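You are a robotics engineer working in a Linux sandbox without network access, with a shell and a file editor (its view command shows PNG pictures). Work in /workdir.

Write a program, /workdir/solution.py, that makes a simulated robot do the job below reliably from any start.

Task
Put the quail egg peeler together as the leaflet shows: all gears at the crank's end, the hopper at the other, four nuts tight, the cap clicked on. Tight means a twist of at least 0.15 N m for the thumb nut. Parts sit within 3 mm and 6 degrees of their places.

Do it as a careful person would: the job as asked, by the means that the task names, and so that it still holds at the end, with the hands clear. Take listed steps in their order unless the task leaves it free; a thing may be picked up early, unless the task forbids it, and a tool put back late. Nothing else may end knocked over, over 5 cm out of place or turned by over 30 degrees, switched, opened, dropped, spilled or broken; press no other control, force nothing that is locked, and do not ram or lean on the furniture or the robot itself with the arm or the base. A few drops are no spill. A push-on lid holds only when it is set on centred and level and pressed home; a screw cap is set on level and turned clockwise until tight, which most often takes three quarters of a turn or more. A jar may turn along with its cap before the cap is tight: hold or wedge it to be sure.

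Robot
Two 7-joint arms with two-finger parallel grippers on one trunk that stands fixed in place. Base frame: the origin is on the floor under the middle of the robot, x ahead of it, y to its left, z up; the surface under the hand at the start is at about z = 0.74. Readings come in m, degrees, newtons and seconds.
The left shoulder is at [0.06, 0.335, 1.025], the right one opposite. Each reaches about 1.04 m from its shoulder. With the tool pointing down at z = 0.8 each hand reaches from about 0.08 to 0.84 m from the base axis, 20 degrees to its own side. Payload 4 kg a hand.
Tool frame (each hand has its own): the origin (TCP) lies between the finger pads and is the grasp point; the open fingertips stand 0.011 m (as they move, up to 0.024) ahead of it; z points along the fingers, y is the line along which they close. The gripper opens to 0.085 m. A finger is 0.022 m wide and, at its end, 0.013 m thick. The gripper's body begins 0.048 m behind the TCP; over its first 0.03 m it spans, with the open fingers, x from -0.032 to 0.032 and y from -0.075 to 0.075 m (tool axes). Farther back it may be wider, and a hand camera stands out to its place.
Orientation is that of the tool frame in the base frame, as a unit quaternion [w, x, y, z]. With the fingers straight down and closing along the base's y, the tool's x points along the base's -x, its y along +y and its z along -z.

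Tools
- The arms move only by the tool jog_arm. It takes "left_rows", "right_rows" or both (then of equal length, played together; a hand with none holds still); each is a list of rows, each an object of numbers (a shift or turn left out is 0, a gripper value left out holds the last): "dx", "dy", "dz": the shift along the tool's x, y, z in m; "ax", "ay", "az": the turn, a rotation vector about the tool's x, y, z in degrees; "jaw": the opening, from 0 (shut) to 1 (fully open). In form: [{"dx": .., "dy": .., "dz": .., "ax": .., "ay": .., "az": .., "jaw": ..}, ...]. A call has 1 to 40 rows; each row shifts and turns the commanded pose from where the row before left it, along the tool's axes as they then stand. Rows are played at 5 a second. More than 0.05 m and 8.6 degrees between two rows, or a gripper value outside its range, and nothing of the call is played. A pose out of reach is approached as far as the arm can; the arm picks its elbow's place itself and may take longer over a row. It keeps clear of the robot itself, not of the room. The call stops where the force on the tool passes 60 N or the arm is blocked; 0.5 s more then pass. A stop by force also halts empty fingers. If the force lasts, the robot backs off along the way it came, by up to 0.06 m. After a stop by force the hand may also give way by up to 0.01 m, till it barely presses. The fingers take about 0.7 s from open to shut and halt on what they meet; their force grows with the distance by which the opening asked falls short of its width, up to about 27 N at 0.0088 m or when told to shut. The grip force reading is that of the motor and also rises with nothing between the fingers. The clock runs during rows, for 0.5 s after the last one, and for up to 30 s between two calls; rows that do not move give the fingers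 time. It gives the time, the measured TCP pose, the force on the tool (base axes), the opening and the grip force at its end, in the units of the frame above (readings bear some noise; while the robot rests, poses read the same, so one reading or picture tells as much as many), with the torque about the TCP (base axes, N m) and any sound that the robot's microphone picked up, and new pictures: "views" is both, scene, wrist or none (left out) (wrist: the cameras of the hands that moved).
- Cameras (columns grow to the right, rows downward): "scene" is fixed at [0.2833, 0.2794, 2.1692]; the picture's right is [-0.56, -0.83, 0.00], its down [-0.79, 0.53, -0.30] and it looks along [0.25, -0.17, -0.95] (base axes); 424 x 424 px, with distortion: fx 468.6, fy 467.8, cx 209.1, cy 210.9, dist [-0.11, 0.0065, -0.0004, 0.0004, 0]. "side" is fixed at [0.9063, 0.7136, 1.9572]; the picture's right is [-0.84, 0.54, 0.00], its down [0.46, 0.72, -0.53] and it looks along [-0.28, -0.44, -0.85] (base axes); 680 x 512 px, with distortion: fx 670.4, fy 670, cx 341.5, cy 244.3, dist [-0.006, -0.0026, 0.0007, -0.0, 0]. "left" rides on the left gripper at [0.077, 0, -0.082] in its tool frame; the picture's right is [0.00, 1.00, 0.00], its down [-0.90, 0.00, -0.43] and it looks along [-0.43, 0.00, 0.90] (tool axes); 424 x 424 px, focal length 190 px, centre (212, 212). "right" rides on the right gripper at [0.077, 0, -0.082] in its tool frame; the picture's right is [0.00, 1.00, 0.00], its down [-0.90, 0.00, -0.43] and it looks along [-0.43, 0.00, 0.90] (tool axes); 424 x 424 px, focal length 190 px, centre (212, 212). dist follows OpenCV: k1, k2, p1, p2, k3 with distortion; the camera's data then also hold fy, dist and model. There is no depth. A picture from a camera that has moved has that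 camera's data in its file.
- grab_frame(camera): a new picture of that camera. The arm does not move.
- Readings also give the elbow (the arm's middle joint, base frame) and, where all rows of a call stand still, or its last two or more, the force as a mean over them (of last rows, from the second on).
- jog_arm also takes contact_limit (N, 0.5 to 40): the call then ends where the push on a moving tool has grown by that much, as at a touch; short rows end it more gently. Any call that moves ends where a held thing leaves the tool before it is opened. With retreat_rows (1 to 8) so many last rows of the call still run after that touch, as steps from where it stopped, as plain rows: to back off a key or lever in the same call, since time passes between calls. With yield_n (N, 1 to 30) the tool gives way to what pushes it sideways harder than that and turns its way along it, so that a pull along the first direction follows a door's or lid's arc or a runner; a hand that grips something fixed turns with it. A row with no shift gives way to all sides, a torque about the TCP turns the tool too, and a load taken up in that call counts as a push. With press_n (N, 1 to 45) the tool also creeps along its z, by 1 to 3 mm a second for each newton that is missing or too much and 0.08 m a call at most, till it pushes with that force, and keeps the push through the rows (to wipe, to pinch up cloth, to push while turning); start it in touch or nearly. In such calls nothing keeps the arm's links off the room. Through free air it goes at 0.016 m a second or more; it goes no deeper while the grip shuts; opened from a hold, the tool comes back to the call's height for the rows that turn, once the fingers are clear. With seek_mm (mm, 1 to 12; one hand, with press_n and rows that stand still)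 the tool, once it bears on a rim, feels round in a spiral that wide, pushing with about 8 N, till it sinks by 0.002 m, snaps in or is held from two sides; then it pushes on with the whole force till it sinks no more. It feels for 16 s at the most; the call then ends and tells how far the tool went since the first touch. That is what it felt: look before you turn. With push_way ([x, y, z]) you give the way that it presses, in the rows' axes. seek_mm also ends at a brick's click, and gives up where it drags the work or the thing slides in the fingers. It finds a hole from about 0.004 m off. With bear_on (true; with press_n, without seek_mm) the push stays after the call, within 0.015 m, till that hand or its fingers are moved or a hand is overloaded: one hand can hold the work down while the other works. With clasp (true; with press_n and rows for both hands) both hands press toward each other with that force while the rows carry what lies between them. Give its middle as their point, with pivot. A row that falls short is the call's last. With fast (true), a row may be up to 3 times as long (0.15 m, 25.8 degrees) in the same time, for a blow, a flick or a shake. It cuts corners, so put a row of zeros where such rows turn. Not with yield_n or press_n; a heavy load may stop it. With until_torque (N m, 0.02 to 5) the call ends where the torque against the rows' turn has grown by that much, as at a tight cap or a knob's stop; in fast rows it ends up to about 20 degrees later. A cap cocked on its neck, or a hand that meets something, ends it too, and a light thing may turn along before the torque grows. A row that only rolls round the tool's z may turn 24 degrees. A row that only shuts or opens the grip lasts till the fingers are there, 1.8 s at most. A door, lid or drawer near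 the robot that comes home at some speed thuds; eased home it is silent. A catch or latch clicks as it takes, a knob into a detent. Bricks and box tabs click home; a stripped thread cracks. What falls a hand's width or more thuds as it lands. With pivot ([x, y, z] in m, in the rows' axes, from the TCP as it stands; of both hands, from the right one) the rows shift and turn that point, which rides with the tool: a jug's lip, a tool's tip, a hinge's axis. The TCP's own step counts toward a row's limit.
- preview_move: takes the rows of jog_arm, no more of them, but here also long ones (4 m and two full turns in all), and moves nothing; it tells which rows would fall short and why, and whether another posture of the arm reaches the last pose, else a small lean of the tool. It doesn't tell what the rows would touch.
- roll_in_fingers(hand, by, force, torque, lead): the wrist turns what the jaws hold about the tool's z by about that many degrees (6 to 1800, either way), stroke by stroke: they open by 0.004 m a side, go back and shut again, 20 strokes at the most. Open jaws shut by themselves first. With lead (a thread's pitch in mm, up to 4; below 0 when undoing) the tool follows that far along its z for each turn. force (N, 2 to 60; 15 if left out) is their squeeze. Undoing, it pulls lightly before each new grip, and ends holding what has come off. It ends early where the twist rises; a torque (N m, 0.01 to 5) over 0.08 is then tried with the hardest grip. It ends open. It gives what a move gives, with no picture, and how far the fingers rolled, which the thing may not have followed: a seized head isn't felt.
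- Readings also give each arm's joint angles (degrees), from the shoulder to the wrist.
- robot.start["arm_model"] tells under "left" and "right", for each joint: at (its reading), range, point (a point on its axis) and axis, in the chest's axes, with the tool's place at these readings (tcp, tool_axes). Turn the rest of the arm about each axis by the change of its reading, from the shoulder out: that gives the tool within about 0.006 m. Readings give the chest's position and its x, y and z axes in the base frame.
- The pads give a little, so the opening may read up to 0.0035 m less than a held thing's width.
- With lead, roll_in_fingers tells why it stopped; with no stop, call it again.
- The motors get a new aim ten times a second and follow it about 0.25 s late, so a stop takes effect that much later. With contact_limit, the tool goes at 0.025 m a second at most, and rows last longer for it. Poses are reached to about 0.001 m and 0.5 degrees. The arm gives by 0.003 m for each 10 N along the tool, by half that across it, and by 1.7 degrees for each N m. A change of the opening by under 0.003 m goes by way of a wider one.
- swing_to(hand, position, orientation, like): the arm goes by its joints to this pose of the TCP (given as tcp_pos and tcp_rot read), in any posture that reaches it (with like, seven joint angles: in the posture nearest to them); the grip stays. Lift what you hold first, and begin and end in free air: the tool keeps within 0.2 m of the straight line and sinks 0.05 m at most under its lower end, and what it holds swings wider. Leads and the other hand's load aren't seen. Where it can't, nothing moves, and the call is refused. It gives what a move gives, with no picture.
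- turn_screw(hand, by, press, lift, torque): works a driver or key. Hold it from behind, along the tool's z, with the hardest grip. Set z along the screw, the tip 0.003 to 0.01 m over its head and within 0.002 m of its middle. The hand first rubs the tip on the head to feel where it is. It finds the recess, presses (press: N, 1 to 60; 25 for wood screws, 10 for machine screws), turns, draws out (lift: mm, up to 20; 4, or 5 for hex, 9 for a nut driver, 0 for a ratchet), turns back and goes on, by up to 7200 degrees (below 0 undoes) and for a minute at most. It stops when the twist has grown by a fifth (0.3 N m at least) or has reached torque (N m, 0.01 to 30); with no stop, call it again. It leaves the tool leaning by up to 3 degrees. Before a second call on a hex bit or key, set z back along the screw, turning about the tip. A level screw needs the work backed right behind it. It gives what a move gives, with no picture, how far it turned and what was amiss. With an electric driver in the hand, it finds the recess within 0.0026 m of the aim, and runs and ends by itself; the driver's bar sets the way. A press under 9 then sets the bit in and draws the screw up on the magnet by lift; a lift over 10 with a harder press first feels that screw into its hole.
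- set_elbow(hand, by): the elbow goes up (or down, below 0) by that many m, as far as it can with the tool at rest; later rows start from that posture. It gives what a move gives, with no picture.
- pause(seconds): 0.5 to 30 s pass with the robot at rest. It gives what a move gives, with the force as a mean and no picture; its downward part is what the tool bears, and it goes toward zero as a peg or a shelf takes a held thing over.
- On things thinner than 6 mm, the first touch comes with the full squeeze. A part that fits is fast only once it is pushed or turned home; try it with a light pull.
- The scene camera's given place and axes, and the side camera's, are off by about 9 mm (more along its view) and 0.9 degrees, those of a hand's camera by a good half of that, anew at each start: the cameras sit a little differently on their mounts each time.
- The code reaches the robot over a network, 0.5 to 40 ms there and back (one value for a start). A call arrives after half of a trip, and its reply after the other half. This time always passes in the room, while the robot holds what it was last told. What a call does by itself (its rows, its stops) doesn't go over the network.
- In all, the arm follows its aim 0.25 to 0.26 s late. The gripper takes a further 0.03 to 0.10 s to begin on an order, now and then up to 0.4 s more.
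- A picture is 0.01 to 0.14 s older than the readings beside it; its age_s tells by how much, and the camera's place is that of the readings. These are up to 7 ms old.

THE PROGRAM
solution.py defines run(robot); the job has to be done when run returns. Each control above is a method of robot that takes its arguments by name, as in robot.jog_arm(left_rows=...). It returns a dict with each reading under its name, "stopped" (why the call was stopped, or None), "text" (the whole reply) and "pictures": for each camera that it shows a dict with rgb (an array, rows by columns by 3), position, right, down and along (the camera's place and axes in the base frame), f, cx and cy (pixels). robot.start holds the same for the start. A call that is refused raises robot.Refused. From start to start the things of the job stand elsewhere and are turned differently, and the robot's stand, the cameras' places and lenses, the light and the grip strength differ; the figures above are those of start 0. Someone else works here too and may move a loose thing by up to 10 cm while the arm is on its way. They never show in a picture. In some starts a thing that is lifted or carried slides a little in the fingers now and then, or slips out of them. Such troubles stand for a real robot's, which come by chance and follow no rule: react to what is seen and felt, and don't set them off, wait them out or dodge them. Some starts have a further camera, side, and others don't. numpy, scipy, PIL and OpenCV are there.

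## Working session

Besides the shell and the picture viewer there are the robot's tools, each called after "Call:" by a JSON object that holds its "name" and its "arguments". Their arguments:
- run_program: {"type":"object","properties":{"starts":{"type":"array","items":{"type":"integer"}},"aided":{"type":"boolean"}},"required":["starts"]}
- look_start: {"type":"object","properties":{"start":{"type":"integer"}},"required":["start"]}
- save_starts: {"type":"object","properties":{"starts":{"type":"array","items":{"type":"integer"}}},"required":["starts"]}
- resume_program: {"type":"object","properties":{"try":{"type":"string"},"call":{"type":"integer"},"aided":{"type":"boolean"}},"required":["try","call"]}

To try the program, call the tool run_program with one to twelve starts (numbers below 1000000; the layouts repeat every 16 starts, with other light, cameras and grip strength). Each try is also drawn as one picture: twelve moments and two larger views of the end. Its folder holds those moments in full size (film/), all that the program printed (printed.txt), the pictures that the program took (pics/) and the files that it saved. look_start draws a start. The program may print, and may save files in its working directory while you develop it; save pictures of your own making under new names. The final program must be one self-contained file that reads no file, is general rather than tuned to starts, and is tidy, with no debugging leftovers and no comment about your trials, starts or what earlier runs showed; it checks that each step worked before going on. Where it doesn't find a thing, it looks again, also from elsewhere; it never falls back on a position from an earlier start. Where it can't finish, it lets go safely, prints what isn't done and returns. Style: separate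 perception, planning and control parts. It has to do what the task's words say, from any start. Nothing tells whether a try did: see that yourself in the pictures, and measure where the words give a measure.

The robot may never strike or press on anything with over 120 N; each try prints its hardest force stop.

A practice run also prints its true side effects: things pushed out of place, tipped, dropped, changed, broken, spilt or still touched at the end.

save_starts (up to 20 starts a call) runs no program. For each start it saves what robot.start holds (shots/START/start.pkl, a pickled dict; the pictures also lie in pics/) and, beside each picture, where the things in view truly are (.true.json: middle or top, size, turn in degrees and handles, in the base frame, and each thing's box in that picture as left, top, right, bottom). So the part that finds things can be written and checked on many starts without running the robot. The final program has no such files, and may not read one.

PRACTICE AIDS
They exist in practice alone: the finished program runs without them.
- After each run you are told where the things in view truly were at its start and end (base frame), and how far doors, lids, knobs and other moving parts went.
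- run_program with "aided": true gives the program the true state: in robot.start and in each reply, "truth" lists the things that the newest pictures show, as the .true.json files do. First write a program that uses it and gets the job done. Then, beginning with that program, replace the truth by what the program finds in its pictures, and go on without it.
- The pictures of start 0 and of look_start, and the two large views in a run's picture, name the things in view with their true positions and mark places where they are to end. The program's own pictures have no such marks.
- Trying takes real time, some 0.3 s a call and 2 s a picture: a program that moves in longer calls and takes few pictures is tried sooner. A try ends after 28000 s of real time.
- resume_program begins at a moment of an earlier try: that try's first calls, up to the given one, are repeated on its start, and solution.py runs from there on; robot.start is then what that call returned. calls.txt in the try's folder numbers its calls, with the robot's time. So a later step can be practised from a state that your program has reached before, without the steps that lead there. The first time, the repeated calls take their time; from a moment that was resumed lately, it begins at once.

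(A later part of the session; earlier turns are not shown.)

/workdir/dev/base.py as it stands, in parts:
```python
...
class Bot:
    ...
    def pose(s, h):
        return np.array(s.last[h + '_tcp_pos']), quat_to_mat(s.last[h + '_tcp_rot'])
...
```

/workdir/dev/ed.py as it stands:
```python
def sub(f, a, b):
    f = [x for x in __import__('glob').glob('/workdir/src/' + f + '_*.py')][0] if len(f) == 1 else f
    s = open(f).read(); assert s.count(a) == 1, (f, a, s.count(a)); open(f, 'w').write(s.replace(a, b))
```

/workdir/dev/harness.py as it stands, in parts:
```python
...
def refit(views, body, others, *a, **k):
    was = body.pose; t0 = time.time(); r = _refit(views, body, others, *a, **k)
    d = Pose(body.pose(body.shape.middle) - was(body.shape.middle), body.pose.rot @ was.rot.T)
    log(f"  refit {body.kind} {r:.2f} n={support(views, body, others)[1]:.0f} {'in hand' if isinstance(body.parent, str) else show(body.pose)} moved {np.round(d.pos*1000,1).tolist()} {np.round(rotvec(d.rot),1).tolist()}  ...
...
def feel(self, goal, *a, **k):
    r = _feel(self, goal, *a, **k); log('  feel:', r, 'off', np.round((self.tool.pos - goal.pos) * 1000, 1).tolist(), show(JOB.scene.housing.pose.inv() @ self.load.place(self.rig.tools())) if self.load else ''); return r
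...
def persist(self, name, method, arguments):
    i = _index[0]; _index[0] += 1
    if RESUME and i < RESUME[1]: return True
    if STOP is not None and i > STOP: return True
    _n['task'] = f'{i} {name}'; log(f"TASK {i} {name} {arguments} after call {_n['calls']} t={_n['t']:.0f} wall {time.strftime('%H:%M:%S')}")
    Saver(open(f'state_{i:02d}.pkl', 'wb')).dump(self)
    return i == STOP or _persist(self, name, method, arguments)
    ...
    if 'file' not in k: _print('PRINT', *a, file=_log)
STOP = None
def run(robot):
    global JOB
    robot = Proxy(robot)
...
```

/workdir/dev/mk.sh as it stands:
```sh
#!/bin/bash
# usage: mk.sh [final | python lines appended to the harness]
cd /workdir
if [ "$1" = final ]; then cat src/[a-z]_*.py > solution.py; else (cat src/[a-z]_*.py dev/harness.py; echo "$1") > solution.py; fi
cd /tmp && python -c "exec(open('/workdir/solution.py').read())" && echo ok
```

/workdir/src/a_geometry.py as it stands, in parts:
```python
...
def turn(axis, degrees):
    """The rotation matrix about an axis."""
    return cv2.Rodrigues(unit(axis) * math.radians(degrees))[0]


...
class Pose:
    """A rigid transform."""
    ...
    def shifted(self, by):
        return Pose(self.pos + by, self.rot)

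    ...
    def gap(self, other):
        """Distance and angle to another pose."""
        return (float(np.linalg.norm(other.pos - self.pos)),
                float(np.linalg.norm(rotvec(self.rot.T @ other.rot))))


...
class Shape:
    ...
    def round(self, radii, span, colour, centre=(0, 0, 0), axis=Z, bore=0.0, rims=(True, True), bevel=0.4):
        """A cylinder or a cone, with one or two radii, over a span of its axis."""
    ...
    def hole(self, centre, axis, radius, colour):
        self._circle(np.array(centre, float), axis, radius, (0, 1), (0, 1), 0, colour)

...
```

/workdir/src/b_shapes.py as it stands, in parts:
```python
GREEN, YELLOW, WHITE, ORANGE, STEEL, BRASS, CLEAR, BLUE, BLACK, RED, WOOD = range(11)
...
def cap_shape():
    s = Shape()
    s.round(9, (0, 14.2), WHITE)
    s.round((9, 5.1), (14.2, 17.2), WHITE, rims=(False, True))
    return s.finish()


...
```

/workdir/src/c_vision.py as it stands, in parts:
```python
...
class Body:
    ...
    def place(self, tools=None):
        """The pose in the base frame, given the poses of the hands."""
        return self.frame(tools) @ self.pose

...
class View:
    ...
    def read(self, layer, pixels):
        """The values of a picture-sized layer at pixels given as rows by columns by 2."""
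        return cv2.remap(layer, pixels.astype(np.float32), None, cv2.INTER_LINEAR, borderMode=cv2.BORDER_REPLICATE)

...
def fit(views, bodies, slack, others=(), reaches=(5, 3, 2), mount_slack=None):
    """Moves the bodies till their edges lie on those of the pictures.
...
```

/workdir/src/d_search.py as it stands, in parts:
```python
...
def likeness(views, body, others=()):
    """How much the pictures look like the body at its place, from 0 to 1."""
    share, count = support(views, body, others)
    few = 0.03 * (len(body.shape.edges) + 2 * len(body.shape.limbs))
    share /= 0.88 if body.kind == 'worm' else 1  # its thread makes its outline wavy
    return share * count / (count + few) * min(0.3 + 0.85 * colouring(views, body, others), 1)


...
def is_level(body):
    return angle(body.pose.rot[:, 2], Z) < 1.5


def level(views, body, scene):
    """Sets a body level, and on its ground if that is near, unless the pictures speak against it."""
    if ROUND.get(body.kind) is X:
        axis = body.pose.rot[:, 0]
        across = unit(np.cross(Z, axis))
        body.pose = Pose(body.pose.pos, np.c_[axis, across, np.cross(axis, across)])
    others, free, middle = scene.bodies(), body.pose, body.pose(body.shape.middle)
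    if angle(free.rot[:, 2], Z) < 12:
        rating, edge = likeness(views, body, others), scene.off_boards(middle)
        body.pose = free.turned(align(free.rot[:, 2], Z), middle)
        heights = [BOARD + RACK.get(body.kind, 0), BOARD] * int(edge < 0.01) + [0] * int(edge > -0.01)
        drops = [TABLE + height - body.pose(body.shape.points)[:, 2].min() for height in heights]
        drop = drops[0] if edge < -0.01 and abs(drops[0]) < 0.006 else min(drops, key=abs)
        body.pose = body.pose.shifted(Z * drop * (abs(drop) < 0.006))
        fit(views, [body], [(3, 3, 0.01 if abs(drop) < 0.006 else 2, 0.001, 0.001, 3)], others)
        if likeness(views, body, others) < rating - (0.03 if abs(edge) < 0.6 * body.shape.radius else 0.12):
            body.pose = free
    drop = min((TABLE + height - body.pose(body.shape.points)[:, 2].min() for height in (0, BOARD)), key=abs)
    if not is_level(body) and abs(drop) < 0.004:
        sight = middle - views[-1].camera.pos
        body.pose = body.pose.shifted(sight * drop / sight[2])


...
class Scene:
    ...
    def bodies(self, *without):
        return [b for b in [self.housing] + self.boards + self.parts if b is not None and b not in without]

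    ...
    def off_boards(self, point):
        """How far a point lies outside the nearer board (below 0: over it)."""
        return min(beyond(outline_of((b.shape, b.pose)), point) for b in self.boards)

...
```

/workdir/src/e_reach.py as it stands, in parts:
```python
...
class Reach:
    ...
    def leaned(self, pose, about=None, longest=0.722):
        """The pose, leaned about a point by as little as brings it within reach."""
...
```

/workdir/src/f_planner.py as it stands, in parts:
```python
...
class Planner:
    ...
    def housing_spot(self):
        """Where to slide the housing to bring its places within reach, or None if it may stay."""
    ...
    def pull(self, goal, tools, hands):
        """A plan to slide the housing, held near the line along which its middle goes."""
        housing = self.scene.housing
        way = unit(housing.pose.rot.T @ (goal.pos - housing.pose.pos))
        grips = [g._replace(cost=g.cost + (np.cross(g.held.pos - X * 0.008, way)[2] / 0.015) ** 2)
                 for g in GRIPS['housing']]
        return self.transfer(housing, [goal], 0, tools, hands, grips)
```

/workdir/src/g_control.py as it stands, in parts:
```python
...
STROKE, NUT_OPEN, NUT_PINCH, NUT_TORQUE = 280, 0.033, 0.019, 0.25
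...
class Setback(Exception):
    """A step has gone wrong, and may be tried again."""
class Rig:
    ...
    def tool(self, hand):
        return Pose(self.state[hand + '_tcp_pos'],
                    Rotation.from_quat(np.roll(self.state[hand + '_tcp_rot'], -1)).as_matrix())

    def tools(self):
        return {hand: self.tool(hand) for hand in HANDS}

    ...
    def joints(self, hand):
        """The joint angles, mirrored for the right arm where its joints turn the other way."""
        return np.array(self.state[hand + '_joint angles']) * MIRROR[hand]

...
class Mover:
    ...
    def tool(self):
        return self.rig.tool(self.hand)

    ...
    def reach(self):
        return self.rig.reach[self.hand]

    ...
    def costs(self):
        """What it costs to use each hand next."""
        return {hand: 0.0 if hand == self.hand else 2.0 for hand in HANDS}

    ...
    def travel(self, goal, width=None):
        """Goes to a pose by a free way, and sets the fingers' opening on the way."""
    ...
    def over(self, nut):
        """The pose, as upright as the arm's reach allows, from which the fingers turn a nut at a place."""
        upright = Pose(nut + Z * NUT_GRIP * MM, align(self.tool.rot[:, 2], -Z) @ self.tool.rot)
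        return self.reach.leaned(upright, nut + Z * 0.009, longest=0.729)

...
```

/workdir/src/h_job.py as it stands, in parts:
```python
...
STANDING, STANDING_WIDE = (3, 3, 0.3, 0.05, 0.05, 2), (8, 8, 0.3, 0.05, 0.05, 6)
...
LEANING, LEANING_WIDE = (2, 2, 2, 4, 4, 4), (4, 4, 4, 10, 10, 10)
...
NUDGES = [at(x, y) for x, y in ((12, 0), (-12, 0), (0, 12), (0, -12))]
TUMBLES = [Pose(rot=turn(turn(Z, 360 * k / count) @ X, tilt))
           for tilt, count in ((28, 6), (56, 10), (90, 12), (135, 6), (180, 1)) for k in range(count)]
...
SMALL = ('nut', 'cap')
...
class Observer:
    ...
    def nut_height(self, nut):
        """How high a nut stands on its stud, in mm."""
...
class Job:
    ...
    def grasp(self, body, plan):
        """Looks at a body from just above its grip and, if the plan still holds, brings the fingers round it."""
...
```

```bash
cd /workdir && cat src/h_job.py
```

```text
# =============================================================================
# The job
# =============================================================================

# How far a body may shift (mm) and turn (degrees) in a fit: at first, and if that does not convince.
STANDING, STANDING_WIDE = (3, 3, 0.3, 0.05, 0.05, 2), (8, 8, 0.3, 0.05, 0.05, 6)
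HELD, HELD_WIDE = (2, 0.3, 1, 0.2, 0.7, 0.3), (3, 0.4, 2.5, 1, 5, 3)
FITTED, FITTED_WIDE = (1, 1, 0.6, 0.5, 0.5, 0.5), (4, 4, 4, 4, 4, 4)
LEANING, LEANING_WIDE = (2, 2, 2, 4, 4, 4), (4, 4, 4, 10, 10, 10)
# The moves that lead to the poses from which a fit begins anew.
SLIDES = ([at(x, 0, z) for x, z in ((7, 0), (-7, 0), (0, 8), (0, 15))]
          + [Pose(rot=turn(Y, t * way)) for t in (12, 26, 45) for way in SIGNS])
NUDGES = [at(x, y) for x, y in ((12, 0), (-12, 0), (0, 12), (0, -12))]
TUMBLES = [Pose(rot=turn(turn(Z, 360 * k / count) @ X, tilt))
           for tilt, count in ((28, 6), (56, 10), (90, 12), (135, 6), (180, 1)) for k in range(count)]
# The kinds of parts, the plainest to see first.
KINDS = ('basket', 'roller', 'hood', 'plate', 'worm', 'bar', 'hopper', 'gear', 'crank', 'nut', 'cap')
SMALL = ('nut', 'cap')
CONVINCING = 0.55


class Observer:
    """Takes the hand cameras around and keeps the scene up to date."""

    def __init__(self, scene, planner, mover):
        self.scene, self.planner, self.mover = scene, planner, mover

    def look(self):
        return self.mover.rig.look(self.mover.hand)

    def inspect(self, hand, target, distance, stances=((-90, 0), (90, 0))):
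        """Views of a target, from some rolls and pitches of a hand."""
        self.mover.use(hand)
        roll, views = self.mover.rig.joints(hand)[6], []
        for stance in stances if abs(stances[0][0] - roll) <= abs(stances[-1][0] - roll) else stances[::-1]:
            self.mover.travel(self.planner.viewpoint(hand, np.array(target), distance, *stance),
                              None if self.mover.load else OPEN)
            views.append(self.look())
        return views

    def overview(self, distance, side):
        """Views of all that lies within the arms' reach."""
        spots = (('left', 0.4, side), ('left', 0.1, side), ('right', 0.0, -side), ('right', -0.28, -side))
        return [view for hand, y, way in spots
                for view in self.inspect(hand, (0.6, y, TABLE), distance, ((90 * way, 0),))]

    def calibrate(self, hand):
        """Finds how a hand's camera sits on its mount, from views all round the housing."""
        housing, mounts = self.scene.housing, self.mover.rig.mounts
        views = self.inspect(hand, housing.pose.pos + Z * 0.04, 0.25, ((-125, 22), (-45, -15), (45, -15), (125, 22)))
        mounts[hand] = Pose()
        fit(views, [housing], [(5, 5, 1, 0.3, 0.3, 2)], reaches=(10, 7, 5, 3, 2, 2), mount_slack=(5, 5, 5, 0.6, 0.6, 0.6))
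        if min(support([view], housing)[0] for view in views) < 0.62:
            mounts[hand] = Pose()
            raise Setback('the pictures of the housing do not agree')
        return views

    def survey(self, attempt):
        """Finds the housing, the boards and the parts."""
        scene = self.scene
        scene.housing, scene.boards, scene.parts = None, [], []
        wide = self.overview(0.37 + 0.03 * attempt, (-1) ** attempt)
        found = search(wide, 'housing', lambda spots: np.abs(spots[:, 0] - 0.6) < 0.35, ())
        if not found or found[0][0] < 0.4:
            raise Setback('the housing is not seen')
        scene.housing, close, around = found[0][1], [], []
        boards = sorted(find_boards(wide), key=lambda b: b.pose.pos[1])
        if len(boards) < 2:
            raise Setback('the boards with the parts are not seen')
        for hand, board in zip(HANDS[::-1], boards):
            around += self.calibrate(hand)
            close += self.inspect(hand, board.pose.pos - X * 0.03, 0.29)
        scene.boards, views = boards, wide + close
        scene.mark_bench()
        bench = scene.bench
        for kind in KINDS:
            count = sum(step.kind == kind for step in STEPS)
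            scanned = views + around[1:3] if kind in SMALL else wide
            for rating, part in search(scanned, kind, lambda spots: beyond(bench, spots) < 0.05, scene.bodies(), count=count,
                                       witnesses=[v for v in views if v not in scanned])[:count]:
                if rating > 0.45:
                    scene.parts.append(part)
        for board in boards:
            fit(views, [board], [(5, 5, 0.01, 0.01, 0.01, 2)], scene.bodies())
        for part in scene.parts:
            self.refine(views, part)
        shafts = scene.loose('roller') + scene.loose('worm')
        scene.rack = min(boards, key=lambda b: sum(b.pose.gap(s.pose)[0] for s in shafts))
        scene.mark_bench()

    def refine(self, views, body):
        """Fits a loose body; a small one may lie any way up. Returns its likeness."""
        others, slack = self.scene.bodies(body), STANDING if is_level(body) else LEANING
        if body.kind in SMALL:
            refit(views, body, others, slack, LEANING_WIDE, NUDGES + TUMBLES)
        else:
            refit(views, body, others, slack, STANDING_WIDE if is_level(body) else LEANING_WIDE, NUDGES)
        level(views, body, self.scene)
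        return likeness(views, body, others)

    def find(self, kind, near=None):
        """Looks for a part that is not where it was thought to be: round a point, then all over."""
        scene, bench = self.scene, self.scene.bench
        middles = [b.pose.pos for b in [scene.housing] + scene.boards]
        spots = [(spot + X * x, 0.24) for spot in middles for x in (-0.1, 0.07)] + [(spot, 0.33) for spot in middles]
        if near is not None:
            spots = [(near, 0.25)] + sorted(spots, key=lambda s: (s[1], np.linalg.norm(s[0] - near)))
        for spot, distance in spots:
            target = np.array([*spot[:2], TABLE])
            hand = self.planner.driver(target + Z * 0.15, self.mover.costs())
            views = self.inspect(hand, target, distance)
            found = search(views, kind, lambda spots: beyond(bench, spots) < 0.15, scene.bodies())
            for rating, part in found[:2]:
                if rating > 0.4 and self.refine(views, part) > 0.62:
                    scene.parts.append(part)
                    return part
        raise Setback(f'no {kind} is seen')

    def watch_housing(self, views):
        """Fits the housing to views of one hand. If they leave doubt, the hand goes to look for it
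        from farther off. Tells whether the hand could stay where it was."""
        housing, others = self.scene.housing, self.scene.bodies(self.scene.housing)
        before = housing.pose
        fit(views, [housing], [STANDING], others)
        share, count = support(views, housing, others)
        if share > 0.62 and count > 30:
            return True
        housing.pose = before
        for distance in (0.29, 0.36):
            views = self.inspect(self.mover.hand, before.pos + Z * 0.04, distance)
            if refit(views, housing, others, STANDING) > 0.6 or chase(views, housing, others) > CONVINCING:
                return False
            housing.pose = before
        raise Setback('the housing is not seen')

    def watch_load(self, views):
        """Fits the held part to views that were taken since it last moved in the fingers."""
        part = self.mover.load
        return refit(views, part, self.scene.bodies(part), HELD, HELD_WIDE, SLIDES)

    def sits(self, part, seat, distance=0.0028, degrees=5):
        """Whether a fitted part is seen in its seat; in doubt it is looked at from two more sides."""
        views, others = [self.look()], self.scene.bodies(part)
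        for again in (False, True):
            if again:
                views = self.inspect(self.mover.hand, part.place()(part.shape.middle), 0.18)
            self.watch_housing(views)
            rating = refit(views, part, others, FITTED, FITTED_WIDE, margin=0.12)
            if rating > CONVINCING and alike(part.kind, part.pose, seat, distance, degrees):
                return True
        return False

    def nut_height(self, nut):
        """How high a nut stands on its stud, in mm."""
        views = [self.look()]
        self.watch_housing(views)
        nut.pose = Pose((*min((at(x, y).pos[:2] for x, y in STUDS), key=lambda p: np.linalg.norm(p - nut.pose.pos[:2])),
                         nut.pose.pos[2]))
        slack = (0.3, 0.3, 3, 0.01, 0.01, 0.01)
        if refit(views, nut, self.scene.bodies(nut), slack, slack, [at(z=-3), at(z=3)]) < 0.4:
            raise Setback('the nut is not seen on its stud')
        return nut.pose.pos[2] / MM


class Job:
    """The leaflet's steps, each tried till it is seen to have worked."""

    def __init__(self, robot):
        self.rig, self.scene = Rig(robot), Scene()
        self.planner = Planner(self.scene, self.rig.reach)
        self.mover = Mover(self.rig, self.planner)
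        self.observer = Observer(self.scene, self.planner, self.mover)
        self.done, self.lost = {}, None

    def tasks(self):
        """Each task's name, its method and that method's arguments."""
        tasks = [('finding the parts', self.begin, ()), ('bringing the housing within reach', self.slide_housing, ())]
        nuts = [k for k, step in enumerate(STEPS) if step.kind == 'nut']
        for k, step in enumerate(STEPS):
            tasks.append((f'fitting the {step.kind}', self.install, (k,)))
            if k in nuts[::2]:
                tasks.append(('running a nut down', self.run_down, (k,)))
            if k in nuts[1::2]:
                tasks += [('tightening a nut', self.tighten, (j,)) for j in (k, k - 1, k)]
        return tasks + [('checking the peeler', self.review, ())]

    def run(self):
        tasks = self.tasks()
        for index, (name, method, arguments) in enumerate(tasks):
            if not self.persist(name, method, arguments):
                print('Not done:', ', '.join(dict.fromkeys(task[0] for task in tasks[index:])))
                break
        else:
            print('The peeler is put together.')
        self.finish()

    def persist(self, name, method, arguments):
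        for attempt in range(8):
            try:
                method(attempt, *arguments)
                return True
            except Setback as setback:
                print(f'While {name}: {setback}.')
                self.recover()
        return False

    def recover(self):
        """Brings the scene and the hand into a state from which a task can begin anew."""
        mover, part = self.mover, self.mover.load
        if part and mover.width < mover.load_width - 0.006:
            mover.load = None
            self.forget(part, mover.tool.pos)

    def forget(self, part, near):
        self.scene.parts.remove(part)
        self.lost = part.kind, near

    def finish(self):
        """Puts down what is still held and takes the hands away."""
        for action in (self.put_down, self.mover.park):
            try:
                action()
            except Setback as setback:
                print(f'While clearing the hands: {setback}.')

    def begin(self, attempt):
        self.mover.hand = 'right'
        self.mover.use('left')
        self.observer.survey(attempt)

    def grasp(self, body, plan):
        """Looks at a body from just above its grip and, if the plan still holds, brings the fingers round it."""
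        mover, grip, before = self.mover, plan.grip, body.pose @ plan.grip.approach
        mover.use(plan.hand)
        mover.travel(mover.reach.leaned(before @ at(z=-65), before.pos), grip.width + GRIP_PLAY)
        views = [self.observer.look()]
        if body is self.scene.housing:
            if not self.observer.watch_housing(views):
                return False
        elif self.observer.refine(views, body) < CONVINCING:
            self.forget(body, body.pose.pos)
            raise Setback(f'the {body.kind} is not where it was')
        goal = body.pose @ grip.approach
        shift, turned = goal.gap(before)
        if shift > 0.008 or turned > 5:
            return False
        near = goal @ at(z=-25)
        mover.move(near, length=0.02)
        mover.settle(near, 0.0015)
        if mover.feel(goal, 5) and mover.tool.gap(goal)[0] > 0.003:
            mover.back_off()
            raise Setback(f'the fingers met something before they were round the {body.kind}')
        return True

    def slide_housing(self, attempt):
        mover, housing = self.mover, self.scene.housing
        goal = self.planner.housing_spot() if attempt < 3 else None
        plan = goal and self.planner.pull(goal, self.rig.tools(), mover.costs())
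        if not plan:
            return
        if not self.grasp(housing, plan):
            raise Setback('the housing is not where it was')
        mover.grip(0)
        hold, end = mover.tool.inv() @ housing.pose, mover.tool.shifted((goal.pos - housing.pose.pos) * [1, 1, 0])
        mover.move(end, length=0.008)
        mover.move(end.shifted((end.pos - mover.tool.pos) * [0.6, 0.6, 0]), length=0.008)  # the arm gives under the drag
        slid = mover.tool @ hold
        housing.pose = Pose((*slid.pos[:2], housing.pose.pos[2]), turn(Z, heading(slid.rot[:, 0])))
        mover.release(GRIP_PLAY)
        self.observer.watch_housing(self.observer.inspect(mover.hand, housing.pose.pos + Z * 0.04, 0.25))

    def pick(self, part, plan):
        mover, grip = self.mover, plan.grip
        if not self.grasp(part, plan):
            return False
        skew = part.pose @ grip.approach @ (part.pose @ grip.held).inv()
        mover.grip(0)
        if abs(mover.width - grip.width) > 0.004:
            mover.grip(grip.width + GRIP_PLAY)
            mover.back_off()
            raise Setback(f'the fingers did not close on the {part.kind} as planned')
        part.pose = skew @ part.pose
        part.attach(mover.hand, self.rig.tools())
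        middle = grip.held.inv()(part.shape.middle)
        part.pose = part.pose.shifted(Y * (middle - part.pose(part.shape.middle))[1])
        mover.load, mover.load_width = part, grip.width
        mover.move(mover.tool.shifted(Z * 0.03), length=0.008)
        return True

    def put_down(self, goals=None):
        """Sets the held part down, at one of some goals or else on a free spot."""
        mover, part = self.mover, self.mover.load
        if not part:
            return
        spots = itertools.islice(self.planner.spots(part, mover.tool.pos), 30)
        for options in [goals] if goals else (variants(part.kind, spot) for spot in spots):
            goal = self.planner.delivery(part, mover.width, options, 0.02, mover.tool)
            if goal:
                break
        else:
            raise Setback(f'there is no place to put the {part.kind} down')
        mover.travel((goal @ part.pose.inv()).shifted(Z * 0.02))
        mover.feel(mover.tool.shifted(-Z * 0.024), 5)
        part.parent, part.pose = None, goal
        mover.release()

    def seat(self, step):
        """A step's place in the housing; the hopper's goes with the hood."""
        if step.kind == 'hopper':
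            return self.scene.fitted('hood')[0].pose @ at(z=-RIM) @ step.seat
        return step.seat

    def goals(self, step):
        return variants(step.kind, self.scene.housing.pose @ self.seat(step))

    def fetch(self, k):
        """Takes up a part for a step, by way of a spot on the table if no grip suits both ends."""
        step, mover = STEPS[k], self.mover
        if self.lost:
            self.observer.find(*self.lost)
            self.lost = None
        if not self.scene.loose(step.kind):
            self.observer.find(step.kind)
        for _ in range(5):
            goal_sets = [self.goals(s) for s in STEPS[k:] if s.kind == step.kind]
            part, plan = self.planner.assignment(step.kind, goal_sets, step.hover, self.rig.tools(), mover.costs())
            if plan:
                if self.pick(part, plan):
                    return
                continue
            stops = self.planner.relay(part, goal_sets[0], step.hover, self.rig.tools(), mover.costs())
            if not stops:
                break
            if self.pick(part, self.planner.transfer(part, stops, 0.02, self.rig.tools(), mover.costs())):
                self.put_down(stops)
        self.forget(part, part.pose.pos)
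        raise Setback(f'there is no way to take the {step.kind} to its place')

    def aim(self, step):
        """The tool's pose that puts the held part in its seat."""
        mover = self.mover
        goal = self.planner.delivery(mover.load, mover.width, self.goals(step), step.hover, mover.tool)
        if goal is None:
            self.put_down()
            raise Setback(f'the {step.kind} cannot be fitted as it lies in the fingers')
        return goal @ mover.load.pose.inv()

    def line_up(self, step, heights):
        """Holds the part at some heights over its seat and looks each time. Returns the aim."""
        mover, observer, views = self.mover, self.observer, []
        for height in heights:
            goal = mover.reach.leaned(self.aim(step).shifted(Z * height), longest=0.731)
            if views:
                mover.move(goal, length=0.02)
                mover.settle(goal, 0.002)
            else:
                mover.travel(goal)
            views.append(observer.look())
            if observer.watch_load(views[-1:]) < 0.5:
                self.put_down()
                raise Setback(f'the {step.kind} is not made out in the fingers')
            if not observer.watch_housing(views):
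                return self.aim(step)
        for hood in self.scene.fitted('hood') if step.kind == 'hopper' else ():
            refit(views, hood, self.scene.bodies(hood), (1.5, 1, 0.1, 0.05, 0.05, 0.5))
        return self.aim(step)

    def insert(self, step, attempt):
        """Lowers the held part into its seat, and tries again a little aside if it does not go in."""
        mover, part = self.mover, self.mover.load
        high = CEILING - lowest(part.shape, self.scene.housing.pose @ step.seat)
        for count, (ahead, aside) in enumerate(((0, 0), (0, 0), (1.2, 0), (-1.2, 0), (0, 1.2), (0, -1.2))):
            goal = self.line_up(step, (step.hover,) if count else (high, step.hover))
            goal = goal.shifted(turn(Z, heading(goal.rot[:, 0]))[:, :2] @ (ahead, aside) * MM)
            above = goal.shifted(Z * step.hover)
            if mover.tool.gap(above)[0] > 0.01:
                mover.travel(above)
            mover.settle(above, 0.0008)
            mover.feel(goal.shifted(-Z * 0.003), 5)
            enough = goal.pos[2] + (0.008 if step.kind == 'worm' else 0.0025)
            if mover.tool.pos[2] > enough:
                mover.seek()
            if mover.tool.pos[2] < enough:
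                return
            mover.move(above, length=0.01)
        self.put_down()
        raise Setback(f'the {step.kind} does not go into its place')

    def click(self):
        """Presses the held cap home. Tells whether it was heard to take."""
        mover, self.rig.heard, depth = self.mover, '', 0.0
        while depth < 0.009 and not self.rig.heard:
            mover.move(mover.tool.shifted(-Z * 0.003), length=0.001)
            depth += 0.003
        mover.move(mover.tool.shifted(Z * (depth - 0.002)), length=0.002)
        return bool(self.rig.heard)

    def install(self, attempt, k):
        step, mover, housing = STEPS[k], self.mover, self.scene.housing
        if not mover.load:
            self.fetch(k)
        part = mover.load
        self.insert(step, attempt)
        clicked = step.kind != 'cap' or self.click()
        held = housing.pose.inv() @ part.place(self.rig.tools())
        seat = min(variants(step.kind, self.seat(step)), key=lambda v: v.gap(held)[1])
        part.parent, part.pose = housing, Pose((*held.pos[:2], seat.pos[2]), seat.rot)
        mover.release(0.005 if step.kind == 'worm' else RELEASE_PLAY)
        if not (self.observer.sits(part, seat, *((0.004, 14) if step.kind == 'bar' else ())) and clicked):
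            part.parent, part.pose = None, part.place()
            raise Setback(f'the {step.kind} does not sit in its place')
        self.done[k] = part

    def come_to_nut(self, nut):
        """Brings open fingers round a nut on its stud, the tool along the stud."""
        mover = self.mover
        centre = nut.place().pos + Z * NUT_GRIP * MM
        mover.use(self.planner.driver(centre, mover.costs()))
        if np.linalg.norm(mover.tool.pos - centre) > 0.005:
            above = mover.reach.pose(centre + Z * 0.035, -Z, np.clip(self.rig.joints(mover.hand)[6], -120, 120))
            mover.travel(mover.reach.leaned(above, longest=0.729), NUT_OPEN)
            self.observer.nut_height(nut)
            mover.feel(mover.over(nut.place().pos), 6)

    def spin(self, nut, height):
        """Turns a nut down to a height in mm. Returns the height that is then seen."""
        while nut.pose.pos[2] / MM > height + 0.1:
            degrees = min((nut.pose.pos[2] / MM - height) / NUT_LEAD * 360, STROKE)
            self.mover.stroke(nut.place().pos, degrees)
            nut.pose = nut.pose.shifted(-Z * MM * NUT_LEAD * degrees / 360)
        return self.observer.nut_height(nut)

    def run_down(self, attempt, k):
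        """Leaves the first nut of a bar just clear of it, since one tight nut alone would tip the bar."""
        self.come_to_nut(self.done[k])
        if self.spin(self.done[k], NUT_SEAT + 1.5) > NUT_SEAT + 2.6:
            raise Setback('the nut has not gone down')

    def tighten(self, attempt, k):
        nut = self.done[k]
        self.come_to_nut(nut)
        if nut.pose.pos[2] / MM > NUT_SEAT + 0.9 and self.spin(nut, NUT_SEAT) > NUT_SEAT + 1.5:
            raise Setback('the nut has not gone down')
        if not any(self.mover.tighten(nut.place().pos) for _ in range(3)):
            raise Setback('the nut does not come tight')
        if abs(self.observer.nut_height(nut) - NUT_SEAT) > 1.8:
            raise Setback('the nut has come tight at the wrong height')

    def review(self, attempt):
        """Looks at the finished peeler from three sides."""
        mover, housing = self.mover, self.scene.housing
        views = self.observer.inspect(mover.hand, housing.pose.pos + Z * 0.08, 0.22, ((-110, 10), (0, -10), (110, 10)))
        self.observer.watch_housing(views)
        for k, part in self.done.items():
            if STEPS[k].kind in ('bar', 'nut', 'hood', 'hopper', 'gear', 'crank', 'cap'):
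                rating = refit(views, part, self.scene.bodies(part), FITTED, FITTED_WIDE)
                seat = STEPS[k].seat.shifted(Z * MM * (NUT_SEAT - NUT_START) * (part.kind == 'nut'))
                if rating < 0.4 or not alike(part.kind, part.pose, seat, 0.003, 6):
                    print(f'The {part.kind} is not seen in its place.')


def run(robot):
    Job(robot).run()
```

```bash
cd /workdir && cat > /tmp/e1.py <<'EOF'
exec(open('dev/ed.py').read())
sub('b', """    s.round(9, (0, 14.2), WHITE)
    s.round((9, 5.1), (14.2, 17.2), WHITE, rims=(False, True))
""", """    s.round(9, (0, 14.2), WHITE)
    s.hole((0, 0, 0), -Z, 4.4, WHITE)
    s.round((9, 5.1), (14.2, 17.2), WHITE, rims=(False, True))
""")
sub('d', """        drop = drops[0] if edge < -0.01 and abs(drops[0]) < 0.006 else min(drops, key=abs)
        body.pose = body.pose.shifted(Z * drop * (abs(drop) < 0.006))
        fit(views, [body], [(3, 3, 0.01 if abs(drop) < 0.006 else 2, 0.001, 0.001, 3)], others)
""", """        drop = drops[0] if edge < -0.01 and drops[0] > -0.006 else min(drops, key=abs)
        grounded = -0.006 < drop < 0.012
        body.pose = body.pose.shifted(Z * drop * grounded)
        fit(views, [body], [(3, 3, 0.01 if grounded else 2, 0.001, 0.001, 3)], others)
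""")
sub('h', """TUMBLES = [Pose(rot=turn(turn(Z, 360 * k / count) @ X, tilt))
           for tilt, count in ((28, 6), (56, 10), (90, 12), (135, 6), (180, 1)) for k in range(count)]
""", """TILTINGS = [Pose(rot=turn(turn(Z, 360 * k / count) @ X, tilt)) for tilt, count in ((25, 6), (50, 10)) for k in range(count)]
""")
sub('h', '''        """Fits a loose body; a small one may lie any way up. Returns its likeness."""
        others, slack = self.scene.bodies(body), STANDING if is_level(body) else LEANING
        if body.kind in SMALL:
            refit(views, body, others, slack, LEANING_WIDE, NUDGES + TUMBLES)
''', '''        """Fits a loose body; a small one may lean on a board's edge. Returns its likeness."""
        others, slack = self.scene.bodies(body), STANDING if is_level(body) else LEANING
        if body.kind in SMALL and abs(self.scene.off_boards(body.pose.pos)) < 0.02:
            refit(views, body, others, slack, LEANING_WIDE, NUDGES + TILTINGS)
''')
sub('h', """        goal = self.planner.housing_spot() if attempt < 3 else None
        plan = goal and self.planner.pull(goal, self.rig.tools(), mover.costs())
        if not plan:
            return
        if not self.grasp(housing, plan):
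            raise Setback('the housing is not where it was')
""", """        for _ in range(4):
            goal = self.planner.housing_spot()
            plan = goal and self.planner.pull(goal, self.rig.tools(), mover.costs())
            if not plan:
                return
            if self.grasp(housing, plan):
                break
        else:
            raise Setback('the housing is not where it was')
""")
sub('h', """            above = mover.reach.pose(centre + Z * 0.035, -Z, np.clip(self.rig.joints(mover.hand)[6], -120, 120))
            mover.travel(mover.reach.leaned(above, longest=0.729), NUT_OPEN)
            self.observer.nut_height(nut)
            mover.feel(mover.over(nut.place().pos), 6)
""", """            above = mover.reach.pose(centre + Z * 0.035, -Z, np.clip(self.rig.joints(mover.hand)[6], -120, 120))
            mover.travel(mover.reach.leaned(above, longest=0.729), NUT_OPEN)
            self.observer.nut_height(nut)
            goal = mover.over(nut.place().pos)
            if mover.tool.gap(goal.shifted(Z * 0.035))[0] > 0.02:
                raise Setback('the housing is not where it was')
            mover.feel(goal, 6)
""")
sub('dev/harness.py', """    if STOP is not None and i > STOP: return True
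""", """    if STOP is not None and i > STOP: return True
    if name in SKIP: return True
""")
sub('dev/harness.py', "STOP = None\n", "STOP = None\nSKIP = ()\n")
EOF
python /tmp/e1.py && dev/mk.sh "SKIP = ('running a nut down', 'tightening a nut')"; ls runs | tail -8
```

```text
ok
014_start7
015_start16
016_start13
017_start13
018_start22
018_start24
018_start29
018_start32
```

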